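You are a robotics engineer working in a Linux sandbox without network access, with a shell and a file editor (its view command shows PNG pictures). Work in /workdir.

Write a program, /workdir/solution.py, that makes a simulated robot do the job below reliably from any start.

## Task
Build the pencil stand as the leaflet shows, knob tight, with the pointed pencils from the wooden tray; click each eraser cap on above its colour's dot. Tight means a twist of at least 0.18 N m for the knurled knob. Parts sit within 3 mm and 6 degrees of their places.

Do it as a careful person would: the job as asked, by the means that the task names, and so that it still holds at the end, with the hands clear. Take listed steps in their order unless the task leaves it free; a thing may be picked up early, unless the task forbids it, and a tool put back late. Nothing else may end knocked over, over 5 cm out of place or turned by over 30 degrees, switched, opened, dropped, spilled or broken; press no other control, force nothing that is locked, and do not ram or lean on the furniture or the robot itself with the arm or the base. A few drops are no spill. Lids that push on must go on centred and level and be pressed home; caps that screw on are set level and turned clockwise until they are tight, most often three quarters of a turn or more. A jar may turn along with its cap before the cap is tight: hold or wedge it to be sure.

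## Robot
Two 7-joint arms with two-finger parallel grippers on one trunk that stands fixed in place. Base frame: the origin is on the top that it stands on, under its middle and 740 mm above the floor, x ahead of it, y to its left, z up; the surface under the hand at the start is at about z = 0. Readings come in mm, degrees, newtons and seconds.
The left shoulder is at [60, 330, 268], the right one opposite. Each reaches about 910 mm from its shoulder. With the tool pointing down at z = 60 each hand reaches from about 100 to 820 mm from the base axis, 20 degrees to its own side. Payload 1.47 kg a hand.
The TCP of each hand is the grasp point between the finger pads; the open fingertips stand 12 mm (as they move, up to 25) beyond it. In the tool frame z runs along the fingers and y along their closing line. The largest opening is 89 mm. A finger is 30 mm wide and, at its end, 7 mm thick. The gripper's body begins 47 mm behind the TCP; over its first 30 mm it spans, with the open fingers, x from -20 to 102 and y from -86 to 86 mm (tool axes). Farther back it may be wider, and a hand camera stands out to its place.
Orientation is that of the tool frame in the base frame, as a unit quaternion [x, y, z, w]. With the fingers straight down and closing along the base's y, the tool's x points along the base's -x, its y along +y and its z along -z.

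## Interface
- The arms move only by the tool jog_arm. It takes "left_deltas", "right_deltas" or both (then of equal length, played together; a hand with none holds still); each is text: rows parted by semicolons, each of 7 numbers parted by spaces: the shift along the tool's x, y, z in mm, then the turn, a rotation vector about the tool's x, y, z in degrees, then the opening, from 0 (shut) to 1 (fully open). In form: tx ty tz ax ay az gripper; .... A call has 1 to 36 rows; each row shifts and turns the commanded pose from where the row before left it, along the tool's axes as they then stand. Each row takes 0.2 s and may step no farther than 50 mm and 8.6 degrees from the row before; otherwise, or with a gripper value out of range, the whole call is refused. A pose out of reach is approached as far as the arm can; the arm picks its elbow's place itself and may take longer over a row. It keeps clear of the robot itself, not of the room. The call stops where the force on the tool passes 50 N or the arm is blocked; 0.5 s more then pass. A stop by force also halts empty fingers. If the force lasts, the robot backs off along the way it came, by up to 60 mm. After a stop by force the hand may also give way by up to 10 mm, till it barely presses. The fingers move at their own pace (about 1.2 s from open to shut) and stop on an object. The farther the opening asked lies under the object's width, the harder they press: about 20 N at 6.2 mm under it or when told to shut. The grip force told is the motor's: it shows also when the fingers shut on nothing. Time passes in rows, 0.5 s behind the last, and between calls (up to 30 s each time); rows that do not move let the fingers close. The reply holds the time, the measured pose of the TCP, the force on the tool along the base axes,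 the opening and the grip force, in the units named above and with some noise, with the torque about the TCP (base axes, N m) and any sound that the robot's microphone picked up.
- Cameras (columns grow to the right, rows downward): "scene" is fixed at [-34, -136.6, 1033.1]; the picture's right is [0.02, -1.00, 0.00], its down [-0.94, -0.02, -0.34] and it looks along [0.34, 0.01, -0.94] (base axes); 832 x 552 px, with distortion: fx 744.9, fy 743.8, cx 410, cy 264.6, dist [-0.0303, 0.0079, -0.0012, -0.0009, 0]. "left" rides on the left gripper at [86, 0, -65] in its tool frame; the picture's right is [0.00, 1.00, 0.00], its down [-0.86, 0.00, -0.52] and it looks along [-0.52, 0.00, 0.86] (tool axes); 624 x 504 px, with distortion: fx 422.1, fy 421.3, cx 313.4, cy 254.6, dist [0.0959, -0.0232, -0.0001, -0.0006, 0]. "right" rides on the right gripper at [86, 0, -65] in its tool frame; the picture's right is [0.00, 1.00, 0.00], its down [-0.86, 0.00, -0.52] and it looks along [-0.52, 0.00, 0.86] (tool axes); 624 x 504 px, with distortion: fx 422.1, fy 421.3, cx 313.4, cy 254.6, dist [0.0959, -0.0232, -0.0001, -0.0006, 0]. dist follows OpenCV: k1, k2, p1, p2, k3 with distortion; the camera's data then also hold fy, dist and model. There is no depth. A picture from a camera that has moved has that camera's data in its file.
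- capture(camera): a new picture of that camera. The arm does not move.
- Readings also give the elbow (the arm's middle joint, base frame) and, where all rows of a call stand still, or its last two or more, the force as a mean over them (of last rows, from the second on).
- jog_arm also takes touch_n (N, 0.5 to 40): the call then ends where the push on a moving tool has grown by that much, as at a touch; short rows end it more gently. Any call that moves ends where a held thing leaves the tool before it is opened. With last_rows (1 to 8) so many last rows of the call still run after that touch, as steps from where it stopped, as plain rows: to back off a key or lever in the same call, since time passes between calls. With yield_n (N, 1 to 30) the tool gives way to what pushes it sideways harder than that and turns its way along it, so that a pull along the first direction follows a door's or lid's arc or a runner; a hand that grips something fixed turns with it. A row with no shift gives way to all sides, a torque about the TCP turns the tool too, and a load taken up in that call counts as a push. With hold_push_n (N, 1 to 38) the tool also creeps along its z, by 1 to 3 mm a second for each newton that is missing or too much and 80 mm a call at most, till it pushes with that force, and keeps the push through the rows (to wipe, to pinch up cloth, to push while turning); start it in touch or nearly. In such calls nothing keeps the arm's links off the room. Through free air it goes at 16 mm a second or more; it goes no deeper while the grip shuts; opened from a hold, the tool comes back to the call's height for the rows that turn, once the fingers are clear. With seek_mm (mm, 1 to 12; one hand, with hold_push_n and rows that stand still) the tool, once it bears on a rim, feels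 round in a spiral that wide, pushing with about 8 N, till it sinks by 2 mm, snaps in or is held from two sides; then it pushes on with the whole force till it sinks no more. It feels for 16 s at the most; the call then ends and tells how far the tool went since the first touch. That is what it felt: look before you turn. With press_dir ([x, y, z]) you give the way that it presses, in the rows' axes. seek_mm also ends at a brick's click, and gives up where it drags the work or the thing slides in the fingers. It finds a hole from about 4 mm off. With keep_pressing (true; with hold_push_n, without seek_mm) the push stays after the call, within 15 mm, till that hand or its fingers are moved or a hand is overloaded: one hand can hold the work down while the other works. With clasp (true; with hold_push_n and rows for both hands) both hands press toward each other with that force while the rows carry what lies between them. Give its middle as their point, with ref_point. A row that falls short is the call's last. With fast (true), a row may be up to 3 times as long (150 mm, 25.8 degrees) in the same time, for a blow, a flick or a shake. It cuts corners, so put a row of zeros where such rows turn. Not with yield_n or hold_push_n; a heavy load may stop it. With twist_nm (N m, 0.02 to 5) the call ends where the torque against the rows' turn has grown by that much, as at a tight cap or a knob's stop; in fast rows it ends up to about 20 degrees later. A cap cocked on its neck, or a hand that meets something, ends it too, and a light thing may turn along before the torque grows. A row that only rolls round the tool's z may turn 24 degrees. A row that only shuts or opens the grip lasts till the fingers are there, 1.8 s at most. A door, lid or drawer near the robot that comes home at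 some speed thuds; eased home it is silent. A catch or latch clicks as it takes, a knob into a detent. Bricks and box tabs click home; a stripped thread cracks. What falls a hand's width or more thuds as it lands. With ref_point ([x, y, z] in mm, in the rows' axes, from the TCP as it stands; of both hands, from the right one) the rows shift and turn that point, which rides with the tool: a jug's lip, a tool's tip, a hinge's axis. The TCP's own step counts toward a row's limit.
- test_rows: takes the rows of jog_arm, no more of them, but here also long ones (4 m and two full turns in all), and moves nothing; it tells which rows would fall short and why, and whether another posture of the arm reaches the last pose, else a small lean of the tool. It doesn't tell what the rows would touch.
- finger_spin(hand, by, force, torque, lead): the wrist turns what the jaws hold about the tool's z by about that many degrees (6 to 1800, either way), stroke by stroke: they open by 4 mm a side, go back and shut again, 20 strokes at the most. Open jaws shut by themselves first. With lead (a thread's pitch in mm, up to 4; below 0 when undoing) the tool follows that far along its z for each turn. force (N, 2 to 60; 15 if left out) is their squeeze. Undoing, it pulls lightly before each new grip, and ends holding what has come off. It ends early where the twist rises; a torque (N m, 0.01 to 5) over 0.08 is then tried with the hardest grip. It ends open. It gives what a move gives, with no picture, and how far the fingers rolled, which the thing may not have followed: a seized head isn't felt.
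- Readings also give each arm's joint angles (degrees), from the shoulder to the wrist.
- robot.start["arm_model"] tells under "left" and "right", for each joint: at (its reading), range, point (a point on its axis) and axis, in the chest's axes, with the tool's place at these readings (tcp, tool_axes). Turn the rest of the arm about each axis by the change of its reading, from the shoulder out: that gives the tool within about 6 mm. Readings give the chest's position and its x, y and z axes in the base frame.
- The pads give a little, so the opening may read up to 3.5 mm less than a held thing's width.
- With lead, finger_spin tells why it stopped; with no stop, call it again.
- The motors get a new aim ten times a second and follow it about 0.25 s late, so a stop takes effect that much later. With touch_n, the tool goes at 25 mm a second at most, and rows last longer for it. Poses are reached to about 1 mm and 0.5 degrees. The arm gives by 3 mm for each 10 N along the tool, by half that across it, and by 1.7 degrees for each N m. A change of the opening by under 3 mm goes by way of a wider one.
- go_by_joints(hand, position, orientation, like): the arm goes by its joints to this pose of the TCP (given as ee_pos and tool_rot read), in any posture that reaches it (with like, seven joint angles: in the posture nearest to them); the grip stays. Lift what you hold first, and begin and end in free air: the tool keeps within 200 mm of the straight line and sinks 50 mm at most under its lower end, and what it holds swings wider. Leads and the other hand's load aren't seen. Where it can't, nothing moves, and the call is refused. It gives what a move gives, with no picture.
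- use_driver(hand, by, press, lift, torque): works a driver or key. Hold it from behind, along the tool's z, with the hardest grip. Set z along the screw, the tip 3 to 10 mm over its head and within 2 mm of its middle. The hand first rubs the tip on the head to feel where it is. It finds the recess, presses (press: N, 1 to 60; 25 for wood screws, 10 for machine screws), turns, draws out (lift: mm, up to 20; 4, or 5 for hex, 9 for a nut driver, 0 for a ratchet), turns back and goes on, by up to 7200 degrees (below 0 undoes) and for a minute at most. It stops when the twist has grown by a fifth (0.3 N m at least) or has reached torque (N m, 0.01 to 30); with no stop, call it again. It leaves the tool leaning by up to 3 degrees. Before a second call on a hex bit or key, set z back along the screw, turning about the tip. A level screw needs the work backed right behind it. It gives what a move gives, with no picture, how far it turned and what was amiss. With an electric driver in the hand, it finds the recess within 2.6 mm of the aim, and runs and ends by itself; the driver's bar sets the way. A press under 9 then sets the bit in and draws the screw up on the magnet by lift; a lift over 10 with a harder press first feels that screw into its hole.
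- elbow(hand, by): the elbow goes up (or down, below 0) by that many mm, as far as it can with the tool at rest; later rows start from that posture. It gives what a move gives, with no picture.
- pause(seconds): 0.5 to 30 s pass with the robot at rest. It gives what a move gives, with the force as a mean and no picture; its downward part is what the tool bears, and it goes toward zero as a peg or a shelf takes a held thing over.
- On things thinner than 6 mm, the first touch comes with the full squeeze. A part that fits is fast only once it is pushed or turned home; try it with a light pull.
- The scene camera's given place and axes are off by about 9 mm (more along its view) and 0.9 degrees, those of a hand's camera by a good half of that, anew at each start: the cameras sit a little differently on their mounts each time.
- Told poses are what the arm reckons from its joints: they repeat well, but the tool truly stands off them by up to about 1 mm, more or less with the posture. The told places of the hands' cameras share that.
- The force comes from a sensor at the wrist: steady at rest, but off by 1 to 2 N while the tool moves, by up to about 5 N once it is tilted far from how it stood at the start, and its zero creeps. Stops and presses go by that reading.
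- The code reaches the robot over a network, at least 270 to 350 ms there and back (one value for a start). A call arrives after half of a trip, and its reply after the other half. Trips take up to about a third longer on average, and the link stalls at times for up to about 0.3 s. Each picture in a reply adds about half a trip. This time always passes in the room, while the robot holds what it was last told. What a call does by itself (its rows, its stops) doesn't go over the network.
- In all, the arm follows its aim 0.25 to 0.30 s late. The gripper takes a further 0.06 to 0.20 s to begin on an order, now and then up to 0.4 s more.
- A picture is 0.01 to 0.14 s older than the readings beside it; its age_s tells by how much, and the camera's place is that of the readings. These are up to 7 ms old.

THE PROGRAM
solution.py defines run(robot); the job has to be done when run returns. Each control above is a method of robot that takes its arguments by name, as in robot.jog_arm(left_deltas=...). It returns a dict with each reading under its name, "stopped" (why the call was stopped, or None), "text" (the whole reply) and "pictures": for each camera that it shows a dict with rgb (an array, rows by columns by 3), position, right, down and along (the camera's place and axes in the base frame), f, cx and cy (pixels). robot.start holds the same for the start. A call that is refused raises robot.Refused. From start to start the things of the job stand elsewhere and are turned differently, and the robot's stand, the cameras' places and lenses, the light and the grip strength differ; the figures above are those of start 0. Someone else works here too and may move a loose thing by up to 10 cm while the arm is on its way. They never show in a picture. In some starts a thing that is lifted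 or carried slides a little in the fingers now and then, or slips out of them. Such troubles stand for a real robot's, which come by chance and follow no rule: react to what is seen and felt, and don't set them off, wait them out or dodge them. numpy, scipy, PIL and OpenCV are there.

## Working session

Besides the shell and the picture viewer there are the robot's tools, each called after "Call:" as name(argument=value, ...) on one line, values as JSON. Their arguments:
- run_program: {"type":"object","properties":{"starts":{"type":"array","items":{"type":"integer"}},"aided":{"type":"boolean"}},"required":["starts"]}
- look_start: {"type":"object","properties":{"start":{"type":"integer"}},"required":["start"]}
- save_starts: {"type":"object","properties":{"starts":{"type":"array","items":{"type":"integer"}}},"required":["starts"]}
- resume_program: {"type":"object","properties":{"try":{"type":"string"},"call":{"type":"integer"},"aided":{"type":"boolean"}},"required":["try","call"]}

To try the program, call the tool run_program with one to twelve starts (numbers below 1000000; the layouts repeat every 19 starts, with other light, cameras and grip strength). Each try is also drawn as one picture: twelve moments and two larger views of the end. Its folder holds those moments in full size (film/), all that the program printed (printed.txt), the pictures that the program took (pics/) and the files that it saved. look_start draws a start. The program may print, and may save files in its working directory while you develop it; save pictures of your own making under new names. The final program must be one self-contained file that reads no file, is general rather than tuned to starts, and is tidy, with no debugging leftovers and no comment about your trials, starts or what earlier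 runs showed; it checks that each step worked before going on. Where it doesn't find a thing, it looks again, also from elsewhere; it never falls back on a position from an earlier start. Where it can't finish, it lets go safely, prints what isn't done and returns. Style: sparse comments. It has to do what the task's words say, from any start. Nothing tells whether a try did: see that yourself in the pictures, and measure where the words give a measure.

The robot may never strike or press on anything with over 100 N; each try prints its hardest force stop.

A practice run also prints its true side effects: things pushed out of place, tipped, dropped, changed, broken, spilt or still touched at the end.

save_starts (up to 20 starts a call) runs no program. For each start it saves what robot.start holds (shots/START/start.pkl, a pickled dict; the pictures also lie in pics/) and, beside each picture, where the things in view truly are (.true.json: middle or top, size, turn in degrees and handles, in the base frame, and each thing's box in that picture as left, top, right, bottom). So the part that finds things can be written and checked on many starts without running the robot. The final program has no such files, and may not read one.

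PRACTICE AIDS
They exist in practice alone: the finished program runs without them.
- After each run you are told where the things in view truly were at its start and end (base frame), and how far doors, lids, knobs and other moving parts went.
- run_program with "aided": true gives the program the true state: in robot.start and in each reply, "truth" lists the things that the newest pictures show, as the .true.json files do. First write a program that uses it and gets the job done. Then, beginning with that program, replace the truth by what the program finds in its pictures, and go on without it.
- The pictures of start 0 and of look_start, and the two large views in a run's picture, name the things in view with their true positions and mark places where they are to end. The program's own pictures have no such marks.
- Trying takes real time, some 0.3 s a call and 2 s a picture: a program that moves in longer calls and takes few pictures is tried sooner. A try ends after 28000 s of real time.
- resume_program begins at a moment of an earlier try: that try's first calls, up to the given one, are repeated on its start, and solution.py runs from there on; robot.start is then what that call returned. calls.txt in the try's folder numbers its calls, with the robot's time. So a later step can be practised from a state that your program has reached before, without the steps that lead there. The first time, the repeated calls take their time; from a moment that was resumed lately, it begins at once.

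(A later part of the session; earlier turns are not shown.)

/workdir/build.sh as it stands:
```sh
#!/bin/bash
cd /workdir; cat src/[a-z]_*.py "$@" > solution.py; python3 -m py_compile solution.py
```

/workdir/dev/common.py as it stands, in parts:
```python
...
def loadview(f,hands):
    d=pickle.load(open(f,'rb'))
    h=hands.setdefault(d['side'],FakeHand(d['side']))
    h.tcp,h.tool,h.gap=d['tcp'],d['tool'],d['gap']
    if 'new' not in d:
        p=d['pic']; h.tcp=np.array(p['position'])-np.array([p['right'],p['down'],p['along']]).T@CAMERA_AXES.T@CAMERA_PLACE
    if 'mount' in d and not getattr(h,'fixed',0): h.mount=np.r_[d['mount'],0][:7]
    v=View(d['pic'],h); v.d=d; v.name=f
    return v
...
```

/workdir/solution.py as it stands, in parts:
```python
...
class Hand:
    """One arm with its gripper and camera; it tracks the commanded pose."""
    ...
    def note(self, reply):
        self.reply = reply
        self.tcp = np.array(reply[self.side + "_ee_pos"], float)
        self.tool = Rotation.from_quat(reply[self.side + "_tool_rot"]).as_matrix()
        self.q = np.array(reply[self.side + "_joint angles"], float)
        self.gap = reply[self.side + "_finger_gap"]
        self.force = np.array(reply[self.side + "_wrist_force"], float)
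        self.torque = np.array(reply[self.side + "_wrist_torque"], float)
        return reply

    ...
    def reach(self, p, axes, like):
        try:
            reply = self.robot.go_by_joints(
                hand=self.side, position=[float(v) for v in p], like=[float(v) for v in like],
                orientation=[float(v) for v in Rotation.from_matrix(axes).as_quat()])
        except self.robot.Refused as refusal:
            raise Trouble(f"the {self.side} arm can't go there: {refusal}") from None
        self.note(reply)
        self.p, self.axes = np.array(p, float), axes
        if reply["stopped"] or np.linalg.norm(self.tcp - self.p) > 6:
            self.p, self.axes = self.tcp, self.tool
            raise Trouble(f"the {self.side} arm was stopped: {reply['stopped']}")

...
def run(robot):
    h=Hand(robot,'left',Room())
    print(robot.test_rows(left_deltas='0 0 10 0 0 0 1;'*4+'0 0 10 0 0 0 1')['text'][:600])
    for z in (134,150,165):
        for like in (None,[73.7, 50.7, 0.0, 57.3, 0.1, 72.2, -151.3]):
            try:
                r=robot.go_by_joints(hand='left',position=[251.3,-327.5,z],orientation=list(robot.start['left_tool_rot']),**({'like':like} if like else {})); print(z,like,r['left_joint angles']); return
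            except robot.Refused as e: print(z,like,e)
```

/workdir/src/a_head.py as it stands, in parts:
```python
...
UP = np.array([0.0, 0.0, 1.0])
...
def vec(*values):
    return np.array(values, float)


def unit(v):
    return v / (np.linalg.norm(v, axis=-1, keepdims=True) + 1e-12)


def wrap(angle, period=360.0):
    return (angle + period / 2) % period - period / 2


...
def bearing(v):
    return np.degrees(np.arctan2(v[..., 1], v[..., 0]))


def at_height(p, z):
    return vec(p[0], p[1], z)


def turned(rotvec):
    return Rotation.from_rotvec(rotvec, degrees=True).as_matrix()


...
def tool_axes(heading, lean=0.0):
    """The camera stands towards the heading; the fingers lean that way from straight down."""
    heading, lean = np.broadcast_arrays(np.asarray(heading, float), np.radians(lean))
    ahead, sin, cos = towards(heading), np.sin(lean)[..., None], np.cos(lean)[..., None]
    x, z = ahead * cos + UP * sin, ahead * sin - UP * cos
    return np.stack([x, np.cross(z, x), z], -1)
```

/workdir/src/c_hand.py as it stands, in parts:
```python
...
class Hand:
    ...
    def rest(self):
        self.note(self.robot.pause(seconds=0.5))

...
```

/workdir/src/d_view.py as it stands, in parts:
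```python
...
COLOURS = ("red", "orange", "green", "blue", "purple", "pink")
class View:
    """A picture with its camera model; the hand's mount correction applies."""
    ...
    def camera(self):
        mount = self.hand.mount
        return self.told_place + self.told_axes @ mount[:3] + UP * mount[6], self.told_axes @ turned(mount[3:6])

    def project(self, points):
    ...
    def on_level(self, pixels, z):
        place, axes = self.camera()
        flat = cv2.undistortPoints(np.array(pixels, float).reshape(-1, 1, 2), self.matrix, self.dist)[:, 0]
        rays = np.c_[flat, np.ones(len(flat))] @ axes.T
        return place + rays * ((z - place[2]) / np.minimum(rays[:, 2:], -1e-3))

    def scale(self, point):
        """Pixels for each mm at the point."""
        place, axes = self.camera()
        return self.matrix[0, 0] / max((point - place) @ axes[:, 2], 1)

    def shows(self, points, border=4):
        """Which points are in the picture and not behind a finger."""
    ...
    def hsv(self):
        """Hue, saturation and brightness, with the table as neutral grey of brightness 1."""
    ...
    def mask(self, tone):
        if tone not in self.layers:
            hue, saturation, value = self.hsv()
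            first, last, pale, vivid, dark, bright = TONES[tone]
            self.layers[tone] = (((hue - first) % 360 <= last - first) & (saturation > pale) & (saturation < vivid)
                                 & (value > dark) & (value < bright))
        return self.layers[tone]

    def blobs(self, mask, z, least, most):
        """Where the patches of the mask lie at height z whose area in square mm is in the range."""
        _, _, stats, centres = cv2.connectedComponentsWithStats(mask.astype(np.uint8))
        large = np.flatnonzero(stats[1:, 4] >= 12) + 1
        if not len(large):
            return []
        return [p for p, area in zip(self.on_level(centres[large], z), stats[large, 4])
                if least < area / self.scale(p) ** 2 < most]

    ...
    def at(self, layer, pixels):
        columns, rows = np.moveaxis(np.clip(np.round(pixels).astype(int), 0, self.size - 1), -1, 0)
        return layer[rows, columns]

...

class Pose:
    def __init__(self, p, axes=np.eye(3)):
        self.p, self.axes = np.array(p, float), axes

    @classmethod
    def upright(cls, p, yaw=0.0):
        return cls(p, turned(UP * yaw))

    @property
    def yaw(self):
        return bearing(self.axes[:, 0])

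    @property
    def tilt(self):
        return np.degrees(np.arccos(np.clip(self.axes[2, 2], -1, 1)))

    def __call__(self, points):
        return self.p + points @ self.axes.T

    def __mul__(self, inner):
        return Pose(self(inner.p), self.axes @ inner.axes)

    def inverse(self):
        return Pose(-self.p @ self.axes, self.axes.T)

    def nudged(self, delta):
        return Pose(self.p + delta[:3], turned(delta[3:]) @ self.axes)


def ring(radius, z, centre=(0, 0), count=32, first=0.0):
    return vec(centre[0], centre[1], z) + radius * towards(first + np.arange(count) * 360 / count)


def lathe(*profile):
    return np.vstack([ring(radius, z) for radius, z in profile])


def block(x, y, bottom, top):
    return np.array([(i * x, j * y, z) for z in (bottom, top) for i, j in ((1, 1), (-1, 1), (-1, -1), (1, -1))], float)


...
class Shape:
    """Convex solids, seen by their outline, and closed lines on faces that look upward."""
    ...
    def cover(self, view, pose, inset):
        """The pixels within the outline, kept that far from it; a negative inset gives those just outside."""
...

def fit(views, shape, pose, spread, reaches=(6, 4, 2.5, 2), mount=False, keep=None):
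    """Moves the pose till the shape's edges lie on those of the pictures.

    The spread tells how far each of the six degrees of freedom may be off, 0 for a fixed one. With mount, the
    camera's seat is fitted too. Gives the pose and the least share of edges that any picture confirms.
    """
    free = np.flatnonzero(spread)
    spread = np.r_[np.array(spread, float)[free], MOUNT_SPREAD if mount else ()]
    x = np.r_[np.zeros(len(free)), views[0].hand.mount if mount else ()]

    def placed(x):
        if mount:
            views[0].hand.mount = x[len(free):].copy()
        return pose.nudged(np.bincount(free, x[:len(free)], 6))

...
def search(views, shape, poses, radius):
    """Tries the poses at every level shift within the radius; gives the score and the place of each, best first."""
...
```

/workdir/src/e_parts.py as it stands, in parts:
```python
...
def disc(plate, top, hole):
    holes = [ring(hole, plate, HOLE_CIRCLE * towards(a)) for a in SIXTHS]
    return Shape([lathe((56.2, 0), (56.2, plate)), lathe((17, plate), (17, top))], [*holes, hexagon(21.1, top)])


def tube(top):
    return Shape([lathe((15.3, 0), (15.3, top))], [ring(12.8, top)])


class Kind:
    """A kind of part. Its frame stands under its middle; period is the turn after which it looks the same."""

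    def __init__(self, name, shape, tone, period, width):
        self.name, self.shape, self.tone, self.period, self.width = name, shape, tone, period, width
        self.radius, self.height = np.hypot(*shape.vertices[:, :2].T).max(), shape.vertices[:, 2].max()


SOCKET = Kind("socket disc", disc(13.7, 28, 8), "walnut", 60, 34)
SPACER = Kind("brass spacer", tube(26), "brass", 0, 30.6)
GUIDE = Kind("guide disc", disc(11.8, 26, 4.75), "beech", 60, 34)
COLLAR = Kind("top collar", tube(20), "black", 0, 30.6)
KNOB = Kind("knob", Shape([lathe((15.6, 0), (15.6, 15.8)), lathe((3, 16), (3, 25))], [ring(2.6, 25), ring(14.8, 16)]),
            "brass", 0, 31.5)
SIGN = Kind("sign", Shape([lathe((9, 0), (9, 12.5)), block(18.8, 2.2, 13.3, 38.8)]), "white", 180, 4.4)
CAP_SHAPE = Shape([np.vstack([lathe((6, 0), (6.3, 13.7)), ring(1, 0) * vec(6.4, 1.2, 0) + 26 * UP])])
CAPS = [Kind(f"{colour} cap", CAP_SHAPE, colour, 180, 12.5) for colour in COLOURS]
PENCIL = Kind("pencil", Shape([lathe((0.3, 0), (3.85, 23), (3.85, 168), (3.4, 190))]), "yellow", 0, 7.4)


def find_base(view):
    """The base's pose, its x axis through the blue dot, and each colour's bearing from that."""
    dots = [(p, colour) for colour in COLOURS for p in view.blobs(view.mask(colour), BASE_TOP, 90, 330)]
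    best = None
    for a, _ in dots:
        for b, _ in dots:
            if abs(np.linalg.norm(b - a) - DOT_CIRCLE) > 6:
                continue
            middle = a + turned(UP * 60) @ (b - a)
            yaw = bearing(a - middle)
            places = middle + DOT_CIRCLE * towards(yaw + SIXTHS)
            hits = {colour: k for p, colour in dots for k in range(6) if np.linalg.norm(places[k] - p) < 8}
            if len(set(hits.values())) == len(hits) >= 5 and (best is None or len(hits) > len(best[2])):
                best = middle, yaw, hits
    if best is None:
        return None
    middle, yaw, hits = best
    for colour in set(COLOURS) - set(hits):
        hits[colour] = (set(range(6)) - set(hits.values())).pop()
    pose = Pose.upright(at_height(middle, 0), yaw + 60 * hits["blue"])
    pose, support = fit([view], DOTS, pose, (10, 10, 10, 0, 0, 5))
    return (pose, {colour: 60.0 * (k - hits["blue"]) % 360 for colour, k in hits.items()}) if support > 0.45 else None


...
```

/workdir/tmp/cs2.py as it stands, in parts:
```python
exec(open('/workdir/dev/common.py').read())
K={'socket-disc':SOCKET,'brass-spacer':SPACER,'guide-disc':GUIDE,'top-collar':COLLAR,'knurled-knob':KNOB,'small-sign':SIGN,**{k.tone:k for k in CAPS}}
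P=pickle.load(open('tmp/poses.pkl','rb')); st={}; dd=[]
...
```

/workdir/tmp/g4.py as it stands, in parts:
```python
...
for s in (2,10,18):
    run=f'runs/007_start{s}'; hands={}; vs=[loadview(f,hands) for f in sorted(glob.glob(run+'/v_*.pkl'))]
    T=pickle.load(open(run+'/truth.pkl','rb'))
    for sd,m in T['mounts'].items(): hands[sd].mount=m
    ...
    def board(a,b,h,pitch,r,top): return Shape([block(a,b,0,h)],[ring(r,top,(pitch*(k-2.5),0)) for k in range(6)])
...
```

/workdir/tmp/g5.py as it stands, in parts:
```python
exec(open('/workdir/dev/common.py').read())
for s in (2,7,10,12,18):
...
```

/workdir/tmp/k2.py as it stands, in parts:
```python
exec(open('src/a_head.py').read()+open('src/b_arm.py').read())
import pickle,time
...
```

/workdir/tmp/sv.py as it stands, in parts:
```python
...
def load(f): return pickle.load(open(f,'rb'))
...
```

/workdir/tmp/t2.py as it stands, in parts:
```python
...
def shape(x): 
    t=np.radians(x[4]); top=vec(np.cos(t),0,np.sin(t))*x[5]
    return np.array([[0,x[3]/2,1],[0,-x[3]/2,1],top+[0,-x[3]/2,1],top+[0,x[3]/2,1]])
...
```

View /workdir/tmp/a.png

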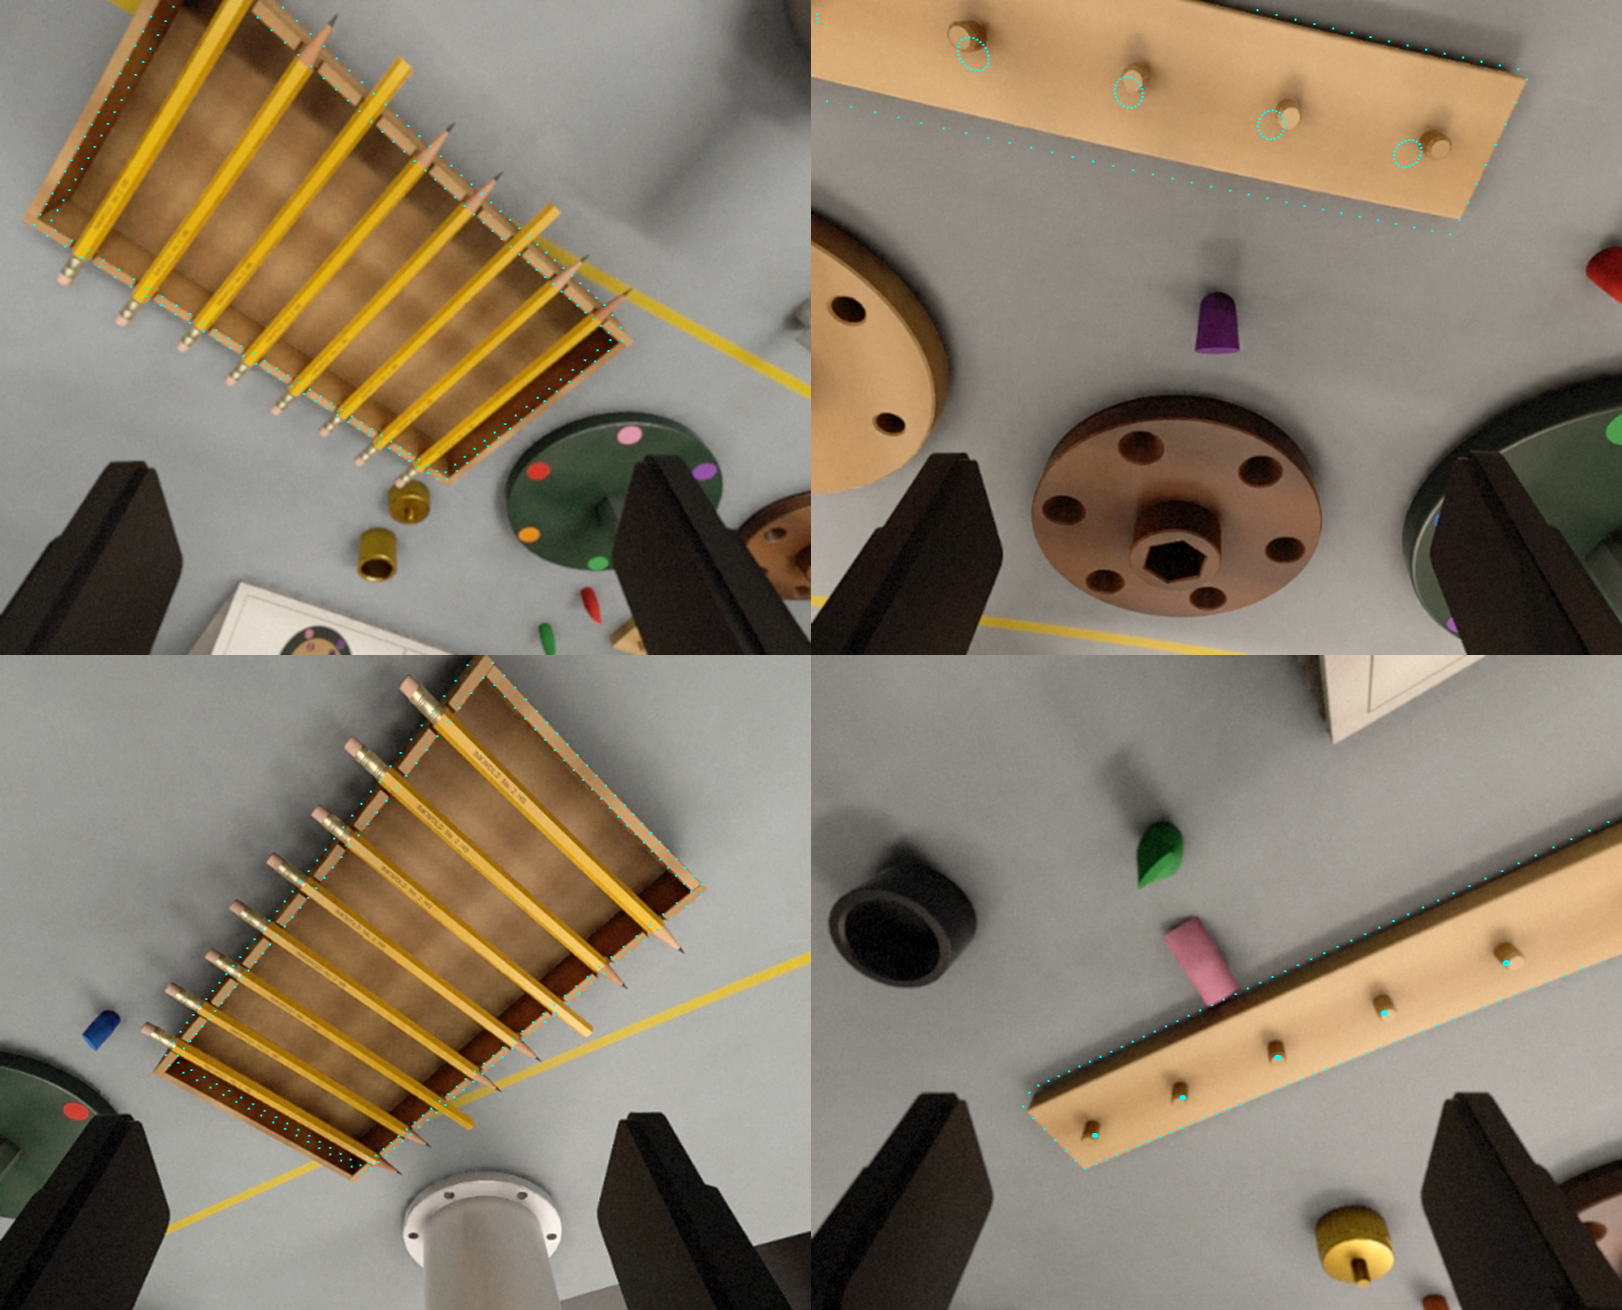

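```bash
cd /workdir && cat > dev/rec.py <<'E'

import pickle, traceback, time, os
COUNT=[0]; TAG=['']; LOG=open('log.txt','w'); CALLS=[0]; LAST={}
np.set_printoptions(precision=2,suppress=True,linewidth=200,legacy='1.25')
def log(*a): print(*a,file=LOG,flush=True)
def _caller():
    return [f.name for f in traceback.extract_stack()[:-2] if f.filename.endswith('solution.py') and f.name not in ('run','_look','call','jog','reach','_run') and f.name[0]!='<']
def _look(h):
    h.rest()
    r=h.robot.capture(camera=h.side)
    COUNT[0]+=1
    tag=TAG[0] or (_caller() or ['x'])[-1]
    held=getattr(h,'held',None)
    pickle.dump(dict(pic=r['pictures'][h.side],side=h.side,tcp=h.tcp,tool=h.tool,gap=h.gap,q=h.q,mount=h.mount,truth=r.get('truth'),call=CALLS[0],new=1,held=held and (held.p,held.axes)),open('v_%03d_%s.pkl'%(COUNT[0],tag),'wb'))
    log('   view',COUNT[0],tag,'call',CALLS[0]); LAST['truth']=r.get('truth')
    v=View(r['pictures'][h.side],h); v.number=COUNT[0]
    return v
Hand.look=_look
class Done(BaseException): pass
class Logged:
    def __init__(s,r,replay=None,upto=10**9):
        s._r=r; s.tape=None; s.upto=upto; s.out=open('rec.pkl','wb')
        s.Refused=r.Refused if r else type('Refused',(Exception,),{})
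        if replay: s.tape=open(replay+'/rec.pkl','rb'); s.start=pickle.load(s.tape)
        else: s.start=r.start
        pickle.dump(s.start,s.out)
    def __getattr__(s,name):
        def call(**k):
            side=k.get('hand') or k.get('camera') or ('left' if 'left_deltas' in k else 'right' if 'right_deltas' in k else LAST.get('side','left')); LAST['side']=side
            short={a:(np.round(v,1).tolist() if isinstance(v,list) else v if not a.endswith('deltas') else '%dx[%s]'%(v.count(';')+1,' '.join('%g'%round(float(x),2) for x in v.split(';')[0].split()))) for a,v in k.items() if a not in('hand','orientation')}
            if s.tape and CALLS[0]<s.upto:
                try: n,r=pickle.load(s.tape)
                except EOFError: raise Done()
                if n!=name: log('REPLAY MISMATCH',CALLS[0],n,name); print('REPLAY MISMATCH',CALLS[0],n,name); raise Done()
            elif s._r is None: raise Done()
            else:
                try: r=getattr(s._r,name)(**k)
                except s.Refused as e: r=str(e)
            pickle.dump((name,r),s.out); s.out.flush()
            if isinstance(r,str): log('REFUSED',name,side,short,r); raise s.Refused(r)
            CALLS[0]+=1
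            if name not in ('capture','test_rows') and not (name=='pause' and 'rest' in _caller()):
                extra=r.get('stopped') or ''
                for l in r['text'].split('\n'):
                    if not l.startswith(('time_s','left_','right_','chest','stopped')) and 'joints allow' not in l: extra+=' | '+l
                log(CALLS[0],'%.0fs'%r['time_s'],'/'.join(_caller()[-2:]),side[0],*([short['position'],np.round(short.get('like',[])).astype(int).tolist()] if name=='go_by_joints' else [(name if name!='jog_arm' else '')+str(short).replace("'",'').replace('left_deltas: ','').replace('right_deltas: ','')]),'->',np.round(r[side+'_ee_pos'],1).tolist(),'F',r[side+'_wrist_force'],'Tz',r[side+'_wrist_torque'][2],'gap',r[side+'_finger_gap'],extra)
            return r
        return call
E
python3 - <<'E'
def sub(f,a,b,n=1):
    s=open(f).read(); assert a in s,(f,a); open(f,'w').write(s.replace(a,b,n))
s=open('src/d_view.py').read()
i=s.index('class Pose:'); j=s.index('def ring(')
s=s[:i]+s[j:]
s=s.replace('''def fit(views, shape, pose, spread, reaches=(6, 4, 2.5, 2), mount=False, keep=None):
    """Moves the pose till the shape's edges lie on those of the pictures.

    The spread tells how far each of the six degrees of freedom may be off, 0 for a fixed one. With mount, the
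    camera's seat is fitted too.''','''def fit(views, shape, pose, spread, reaches=(4, 2.5, 2), frame=np.eye(3), mount=False, keep=None):
    """Moves the pose till the shape's edges lie on those of the pictures.

    The spread tells how far it may be off along and about the frame's axes, 0 for not at all. With mount, the
    camera's seat is fitted too.''')
s=s.replace('''        return pose.nudged(np.bincount(free, x[:len(free)], 6))''','''        return pose.nudged((np.bincount(free, x[:len(free)], 6).reshape(2, 3) @ frame.T).ravel())''')
s=s.replace('''    def blobs(self''','''    def plan(self, mask, z, step):
        """The mask as seen from straight above at height z, and the place of each of its pixels."""
        if (z, step) not in self.layers:
            corners = self.on_level(vec(0, 0, 1, 0, 1, 1, 0, 1).reshape(4, 2) * self.size, z)[:, :2]
            eye = self.camera()[0][:2]
            low, high = np.maximum(corners.min(0), eye - 480), np.minimum(corners.max(0), eye + 480)
            places = np.stack(np.meshgrid(*[np.arange(a, b + step, step) for a, b in zip(low, high)], z), -1)[:, :, 0]
            pixels = np.where(self.shows(places)[..., None], self.project(places), -9)
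            self.layers[z, step] = places.astype(np.float32), pixels.astype(np.float32)
        places, pixels = self.layers[z, step]
        return cv2.remap(mask.astype(np.float32), pixels, None, cv2.INTER_LINEAR), places

    def blobs(self''')
open('src/d_view.py','w').write(s)
sub('src/a_head.py','''    return np.stack([x, np.cross(z, x), z], -1)
''','''    return np.stack([x, np.cross(z, x), z], -1)


class Pose:
    """A place with its axes as columns, or an array of such."""

    def __init__(self, p, axes=np.eye(3)):
        self.p, self.axes = np.array(p, float), axes

    @classmethod
    def upright(cls, p, yaw=0.0):
        return cls(p, turned(np.multiply.outer(yaw, UP)))

    @property
    def yaw(self):
        return bearing(self.axes[..., 0])

    @property
    def tilt(self):
        return np.degrees(np.arccos(np.clip(self.axes[..., 2, 2], -1, 1)))

    def __call__(self, points):
        return self.p + points @ self.axes.T

    def __mul__(self, inner):
        return Pose(self.p + (self.axes @ inner.p[..., None])[..., 0], self.axes @ inner.axes)

    def __getitem__(self, k):
        return Pose(np.broadcast_to(self.p, self.axes.shape[:-1])[k], self.axes[k])

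    def inverse(self):
        back = np.swapaxes(self.axes, -1, -2)
        return Pose(-(back @ self.p[..., None])[..., 0], back)

    def raised(self, by):
        return Pose(self.p + by * UP, self.axes)

    def nudged(self, delta):
        return Pose(self.p + delta[:3], turned(delta[3:]) @ self.axes)
''')
s=open('src/e_parts.py').read()
i=s.index('class Kind:'); j=s.index('def find_base')
s=s[:i]+'''class Kind:
    """A kind of part, whose frame stands under its middle.

    It looks the same after a turn by period (0 if round), is gripped where it is width wide, between the heights
    of band, and can lie tilted and rolled as falls lists.
    """

    def __init__(self, name, shape, tone, period, width, band, falls=()):
        self.name, self.shape, self.tone = name, shape, tone
        self.period, self.width, self.band, self.falls = period, width, band, falls
        self.radius, self.height = np.hypot(*shape.vertices[:, :2].T).max(), shape.vertices[:, 2].max()

    def middle(self, pose):
        return pose(UP * self.height / 2)

    def rests(self, fallen):
        """The poses in which it rests on the table with its middle over the origin."""
        if not fallen:
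            return [Pose.upright(np.zeros(3), yaw) for yaw in np.linspace(0, self.period, 13)[:12 if self.period else 1]]
        turns = [turned(UP * way) @ turned(vec(0, tilt, 0)) @ turned(UP * roll)
                 for tilt, roll in self.falls for way in range(0, 360, 15)]
        return [Pose(at_height(-axes[:, 2] * self.height / 2, -(self.shape.vertices @ axes[2]).min()), axes) for axes in turns]


KNOB_SHAPE = Shape([lathe((15.6, 0), (15.6, 15.8)), lathe((3, 16), (3, 25))], [ring(2.6, 25), ring(14.8, 16)])
SIGN_SHAPE = Shape([lathe((9, 0), (9, 12.5)), block(18.8, 2.2, 13.3, 38.8)])
CAP_SHAPE = Shape([np.vstack([lathe((6, 0), (6.3, 13.7)), ring(1, 0) * vec(6.4, 1.2, 0) + 26 * UP])])
SOCKET = Kind("socket disc", disc(13.7, 28, 8), "walnut", 60, 34, (16, 28))
SPACER = Kind("brass spacer", tube(26), "brass", 0, 30.6, (14, 26), [(90, 0)])
GUIDE = Kind("guide disc", disc(11.8, 26, 4.75), "beech", 60, 34, (14, 26))
COLLAR = Kind("top collar", tube(20), "black", 0, 30.6, (4, 20), [(90, 0)])
KNOB = Kind("knob", KNOB_SHAPE, "brass", 0, 31.5, (3, 16), [(90, 0), (144.5, 0)])
SIGN = Kind("sign", SIGN_SHAPE, "white", 180, 4.4, (17, 39), [(104.5, 90)])
CAPS = [Kind(f"{colour} cap", CAP_SHAPE, colour, 180, 12.5, (2.5, 14), [(90, 0), (90, 55), (90, 90), (90, 125)])
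        for colour in COLOURS]
PENCIL = Kind("pencil", Shape([lathe((0.3, 0), (3.85, 23), (3.85, 168), (3.4, 190))]), "yellow", 0, 7.4, (172, 190))
PARTS = [SOCKET, SPACER, GUIDE, COLLAR, KNOB, SIGN, *CAPS]
TRAY_HALF, BOARD_HALF = vec(75, 139.5, 17.5), vec(112, 18, 5)
TRAY = Shape([block(*TRAY_HALF[:2], 0, 35)], [block(*TRAY_HALF[:2] - 5, 35, 35)[:4]])
BOARD = Shape([block(*BOARD_HALF[:2], 0, 10)])


def patches(view, kind):
    """Where the kind's colour fills a patch of about its size."""
    fill, places = view.plan(view.mask(kind.tone), 13.0, 2.0)
    radius = 10 if kind is SIGN else kind.radius
    sides = [int(side / 4) * 2 + 1 for side in (1.5 * radius, 2 * radius + 18, 2 * radius + 38)]
    inner, near, far = [cv2.boxFilter(fill, -1, (side, side), normalize=False) for side in sides]
    contrast = cv2.GaussianBlur(inner / sides[0] ** 2 - (far - near) / (sides[2] ** 2 - sides[1] ** 2), (0, 0), radius / 6)
    peaks = (contrast > 0.25) & (contrast == cv2.dilate(contrast, np.ones((sides[1],) * 2)))
    return list(places[peaks].astype(float))


def colouring(views, kind, pose):
    """How well the kind's colour fills its outline and ends there, from 0 to 1."""
    rates = []
    for view in views:
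        inner, outer = [view.at(view.mask(kind.tone), kind.shape.cover(view, pose, inset)) for inset in (1.5, -3)]
        if len(inner) and len(outer):
            rates.append(min(inner.mean() / 0.5, 1) * (1 - 0.7 * outer.mean()))
    return np.mean(rates) if rates else 0.0


def match(views, kind, p, radius, levels):
    """The score and the pose of the part near p, standing or fallen on one of the levels."""
    best = 0.0, None
    for fallen in (False, True):
        poses = [Pose(at_height(p, z)) * rest for z in levels for rest in kind.rests(fallen)]
        if poses and best[0] < (0.42 if kind is SIGN else 0.6):
            for score, pose in search(views, kind.shape, poses, radius)[:1]:
                score *= colouring(views, kind, pose) * (0.9 if fallen else 1)
                best = (score, pose) if score > best[0] else best
    return best


def best_views(views, kind, p, most=3):
    outline = p + np.vstack([ring(min(kind.radius, 40), 0, count=6), vec(0, 0, kind.height - p[2])])
    return sorted((view for view in views if view.shows(outline).all()), key=lambda view: -view.scale(p))[:most]


def find_board(views):
    for view in views:
        wood, places = view.plan(view.mask("beech"), 10.0, 2.0)
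        count, labels = cv2.connectedComponents(cv2.morphologyEx(np.uint8(wood > 0.5), cv2.MORPH_CLOSE, np.ones((3, 3))))
        for label in np.flatnonzero(np.bincount(labels.ravel())[1:] > 900) + 1:
            centre, sides, angle = cv2.minAreaRect(places[labels == label][:, :2])
            if 140 < max(sides) < 245 and 28 < min(sides) < 52:
                pose = Pose.upright(at_height(centre, 0), angle + 90 * (sides[0] < sides[1]))
                near = [view for view in views if view.shows(pose.p)]
                for score, pose in search(near, BOARD, [pose], 240 - max(sides))[:1] if near else ():
                    if score > 0.45:
                        return fit(near, BOARD, pose, (3, 3, 0, 0, 0, 2))[0]
    return None


def find_pencils(view, z):
    """The pencils that lie level at about height z, each as its pose and whether it is pointed."""
    yellow, places = view.plan(view.mask("yellow"), z, 1.0)
    hue, saturation, _ = view.hsv()
    reddish = saturation * (np.abs(wrap(hue - 10)) < 21) * (saturation > 0.15)
    lines = cv2.HoughLinesP(np.uint8(yellow > 0.5), 1, np.pi / 360, 70, minLineLength=100, maxLineGap=5)
    points, found, tried = places[yellow > 0.5].astype(float), [], []
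    for a, b in [] if lines is None else places[lines[:, 0, 1::2], lines[:, 0, ::2]].astype(float):
        middle, way = (a + b) / 2, unit(b - a)
        if any(np.linalg.norm(np.cross(middle - p, along)) < 6 and np.linalg.norm(middle - p) < 90 for p, along in tried):
            continue
        for _ in range(3):
            near = points[(np.abs((points - middle) @ np.cross(UP, way)) < 6.5) & (np.abs((points - middle) @ way) < 70)]
            middle, way = near.mean(0), np.linalg.eigh(np.cov(near.T))[1][:, 2]
        tried.append((middle, way))
        steps = np.arange(-150, 150.1, 0.5)
        strip = middle + steps[:, None, None] * way + vec(-2, -1, 0, 1, 2)[:, None] * np.cross(UP, way)
        body = cv2.blur(view.at(view.mask("yellow"), view.project(strip)).mean(1), (1, 7)).ravel() > 0.3
        outside = steps[~body]
        ends = outside[outside < 0].max(initial=-999), outside[outside > 0].min(initial=999)
        if not 135 < ends[1] - ends[0] < 178 or not view.shows(middle + np.add(ends, (-21, 21))[:, None] * way).all():
            continue
        red = view.at(reddish, view.project(strip[:, 1:4])).mean(1)
        wood = [np.interp(end + sign * np.arange(3, 11), steps, red).mean()
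                - np.interp(end + sign * np.arange(16, 21), steps, red).mean() for end, sign in zip(ends, (-1, 1))]
        pointed = ends[1] - ends[0] < 156 and max(wood) > 0.1
        up = 1 if wood[0] > wood[1] else -1
        tip = middle + (np.mean(ends) - up * 95.5) * way
        found.append((Pose(tip, np.stack([UP, np.cross(up * way, UP), up * way], 1)), pointed, ends[1] - ends[0], wood))
    return found


'''+s[j:]
open('src/e_parts.py','w').write(s)
E
cat > tmp/f1.py <<'E'
exec(open('/workdir/dev/common.py').read())
K={'socket-disc':SOCKET,'brass-spacer':SPACER,'guide-disc':GUIDE,'top-collar':COLLAR,'knurled-knob':KNOB,'small-sign':SIGN,**{k.tone:k for k in CAPS}}
for s in map(int,sys.argv[1:]):
    run=f'runs/007_start{s}'; hands={}; vs=[loadview(f,hands) for f in sorted(glob.glob(run+'/v_*_sv.pkl'))]
    T=pickle.load(open(run+'/truth.pkl','rb')); th=dict(T['things']); b=T['base'][0]
    for sd,m in T['mounts'].items(): hands[sd].mount=m
    t=time.time(); board=find_board(vs); print(s,'board',board and (board.p,board.yaw))
    for n,k in K.items():
        spots=[]
        for v in vs:
            for p in patches(v,k):
                if all(np.linalg.norm(p-q)>10 for q in spots) and np.linalg.norm(p-b)>70 and -520<p[1]-b[1]<600 and -20<p[0]<720: spots.append(p)
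        res=[]
        for p in spots:
            bv=best_views(vs,k,p)
            if bv:
                sc,pose=match(bv,k,p,10,(0,10) if k in CAPS else (0,))
                if pose: res.append((sc,k.middle(pose),pose.tilt,len(bv)))
        res.sort(key=lambda r:-r[0])
        good=[r for r in res if n in th and np.linalg.norm((r[1]-th[n])[:2])<12]; bad=[r for r in res if not any(r is g for g in good)]
        print('   %-13s'%n,len(spots),'true',['%.2f t%d v%d'%(r[0],r[2],r[3]) for r in good[:1]],'false',['%.2f t%d v%d %s'%(r[0],r[2],r[3],(r[1]-b).round()[:2]) for r in bad[:2] if r[0]>0.25])
    print('   time',time.time()-t)
E
python3 tmp/f1.py 2 7 10 12 18
```

```text
Traceback (most recent call last):
  File "/workdir/tmp/f1.py", line 7, in <module>
    t=time.time(); board=find_board(vs); print(s,'board',board and (board.p,board.yaw))
                         ~~~~~~~~~~^^^^
  File "<string>", line 763, in find_board
cv2.error: OpenCV(4.12.0) /io/opencv/modules/imgproc/src/convhull.cpp:143: error: (-215:Assertion failed) total >= 0 && (depth == CV_32F || depth == CV_32S) in function 'convexHull'
```

```bash
cd /workdir && sed -i 's/cv2.minAreaRect(places\[labels == label\]\[:, :2\])/cv2.minAreaRect(places[labels == label][:, :2].copy())/' src/e_parts.py && python3 tmp/f1.py 2 7 10 12 18
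```

```text
2 board (array([438.28, 334.31,   0.  ]), np.float64(93.19138119536619))
   socket-disc   1 true ['0.88 t0 v3'] false []
   brass-spacer  46 true ['0.83 t0 v3'] false ['0.67 t0 v2 [  75. -127.]', '0.49 t0 v3 [  8. 311.]']
   guide-disc    5 true ['0.90 t0 v3'] false []
   top-collar    44 true ['0.76 t0 v3'] false ['0.71 t0 v3 [ 135. -120.]', '0.57 t0 v3 [-35. 166.]']
   knurled-knob  46 true ['0.78 t0 v2'] false ['0.61 t0 v3 [ 137. -120.]', '0.41 t0 v3 [  4. 311.]']
   small-sign    59 true ['0.54 t0 v2'] false ['0.39 t0 v1 [-41. 445.]', '0.35 t104 v1 [-39. 504.]']
   red           3 true ['0.90 t0 v3'] false ['0.47 t89 v2 [ 59. 458.]', '0.44 t89 v2 [ 59. 512.]']
   orange        46 true ['0.84 t0 v3'] false ['0.42 t89 v2 [ -47. -390.]', '0.38 t89 v2 [-129. -374.]']
   green         1 true ['0.85 t0 v3'] false []
   blue          2 true ['0.85 t0 v2'] false ['0.39 t0 v3 [ 1. 65.]']
   purple        1 true ['0.88 t0 v3'] false []
   pink          7 true ['0.64 t0 v3'] false []
   time 23.06760573387146
7 board (array([473.7 , -76.12,   0.  ]), np.float64(89.57079739865108))
   socket-disc   3 true ['0.84 t0 v2'] false []
   brass-spacer  52 true ['0.87 t0 v3'] false ['0.69 t0 v3 [ 73. 346.]', '0.36 t89 v1 [ 280. -129.]']
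   guide-disc    8 true ['0.89 t0 v3'] false []
   top-collar    65 true ['0.73 t0 v3'] false ['0.74 t0 v3 [  87. -196.]', '0.65 t0 v3 [  86. -198.]']
   knurled-knob  52 true ['0.76 t0 v3'] false ['0.60 t144 v3 [  85. -194.]', '0.59 t144 v3 [  85. -193.]']
   small-sign    58 true ['0.72 t0 v2'] false ['0.30 t0 v1 [ 392. -259.]', '0.29 t0 v1 [ 266. -195.]']
   red           3 true ['0.87 t0 v3'] false ['0.41 t89 v2 [ 59. 459.]', '0.39 t89 v2 [ 59. 518.]']
   orange        64 true ['0.82 t0 v3'] false ['0.44 t89 v2 [-101. -122.]', '0.43 t89 v2 [ -36. -386.]']
   green         2 true ['0.88 t0 v3'] false []
   blue          1 true ['0.89 t0 v3'] false []
   purple        1 true ['0.79 t0 v3'] false []
   pink          4 true ['0.63 t0 v3'] false []
   time 26.71171283721924
10 board (array([468.82, 129.43,   0.  ]), np.float64(88.71469119930204))
   socket-disc   2 true ['0.86 t0 v2'] false []
   brass-spacer  31 true ['0.85 t0 v2'] false ['0.67 t0 v3 [ 34. 262.]', '0.48 t0 v3 [-206.  238.]']
   guide-disc    6 true ['0.82 t0 v3'] false []
   top-collar    52 true ['0.72 t0 v3'] false ['0.83 t0 v2 [163.  -1.]', '0.68 t0 v2 [-32. 156.]']
   knurled-knob  31 true ['0.81 t0 v3'] false ['0.65 t0 v2 [165.  -1.]', '0.39 t144 v3 [-204.  242.]']
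   small-sign    53 true ['0.70 t0 v2'] false ['0.39 t0 v1 [-35. 496.]', '0.32 t0 v1 [227. 594.]']
   red           5 true ['0.89 t0 v2'] false ['0.38 t0 v2 [ 51. 521.]', '0.32 t0 v3 [ 59. 460.]']
   orange        55 true ['0.78 t0 v3'] false ['0.47 t89 v1 [-114. -244.]', '0.41 t89 v2 [ -30. -460.]']
   green         2 true ['0.83 t0 v3'] false []
   blue          2 true ['0.90 t0 v1'] false []
   purple        2 true ['0.84 t0 v2'] false []
   pink          2 true ['0.57 t89 v3'] false []
   time 19.1363205909729
12 board (array([473.42, 424.93,   0.  ]), np.float64(89.7757563089416))
   socket-disc   4 true ['0.85 t0 v1'] false []
   brass-spacer  38 true ['0.74 t0 v2'] false ['0.60 t0 v2 [161. -39.]', '0.42 t0 v2 [-34. 304.]']
   guide-disc    9 true ['0.92 t0 v2'] false []
   top-collar    42 true ['0.78 t0 v3'] false ['0.62 t0 v2 [332. 282.]', '0.59 t0 v1 [123. 524.]']
   knurled-knob  37 true ['0.65 t0 v2'] false ['0.56 t144 v2 [330. 282.]', '0.37 t89 v1 [348. -34.]']
   small-sign    55 true ['0.56 t0 v2'] false ['0.35 t0 v1 [226. 590.]', '0.32 t0 v1 [-287.  172.]']
   red           3 true ['0.86 t0 v3'] false ['0.39 t89 v2 [ 52. 456.]', '0.37 t89 v2 [ 59. 512.]']
   orange        49 true ['0.76 t0 v3'] false ['0.64 t89 v1 [-176. -300.]', '0.63 t89 v1 [-165. -268.]']
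   green         2 true ['0.81 t0 v2'] false []
   blue          1 true ['0.89 t0 v2'] false []
   purple        2 true ['0.71 t0 v3'] false []
   pink          3 true ['0.66 t0 v3'] false []
   time 18.062411785125732
18 board (array([478.38, 226.82,   0.  ]), np.float64(90.80251824611179))
   socket-disc   1 true ['0.79 t0 v3'] false []
   brass-spacer  36 true ['0.77 t0 v3'] false ['0.64 t0 v3 [ 92. 139.]', '0.28 t89 v3 [-36. 305.]']
   guide-disc    8 true ['0.90 t0 v3'] false []
   top-collar    43 true ['0.77 t0 v3'] false ['0.65 t0 v3 [217. 394.]', '0.65 t89 v1 [ -35. -227.]']
   knurled-knob  35 true ['0.78 t0 v3'] false ['0.51 t144 v3 [219. 394.]', '0.51 t144 v3 [219. 395.]']
   small-sign    51 true ['0.46 t0 v3'] false ['0.44 t0 v1 [-298.   34.]', '0.40 t0 v1 [212. 602.]']
   red           6 true ['0.82 t0 v3'] false ['0.40 t89 v2 [ 57. 514.]', '0.36 t0 v3 [ 55. 455.]']
   orange        30 true ['0.70 t0 v3'] false ['0.57 t0 v3 [-52. 117.]', '0.53 t89 v1 [ -68. -325.]']
   green         2 true ['0.74 t0 v3'] false ['0.44 t0 v2 [60. 33.]']
   blue          1 true [] false ['0.81 t0 v3 [243. 310.]']
   purple        1 true ['0.69 t0 v3'] false []
   pink          2 true ['0.57 t0 v3'] false []
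   time 15.172326803207397
```

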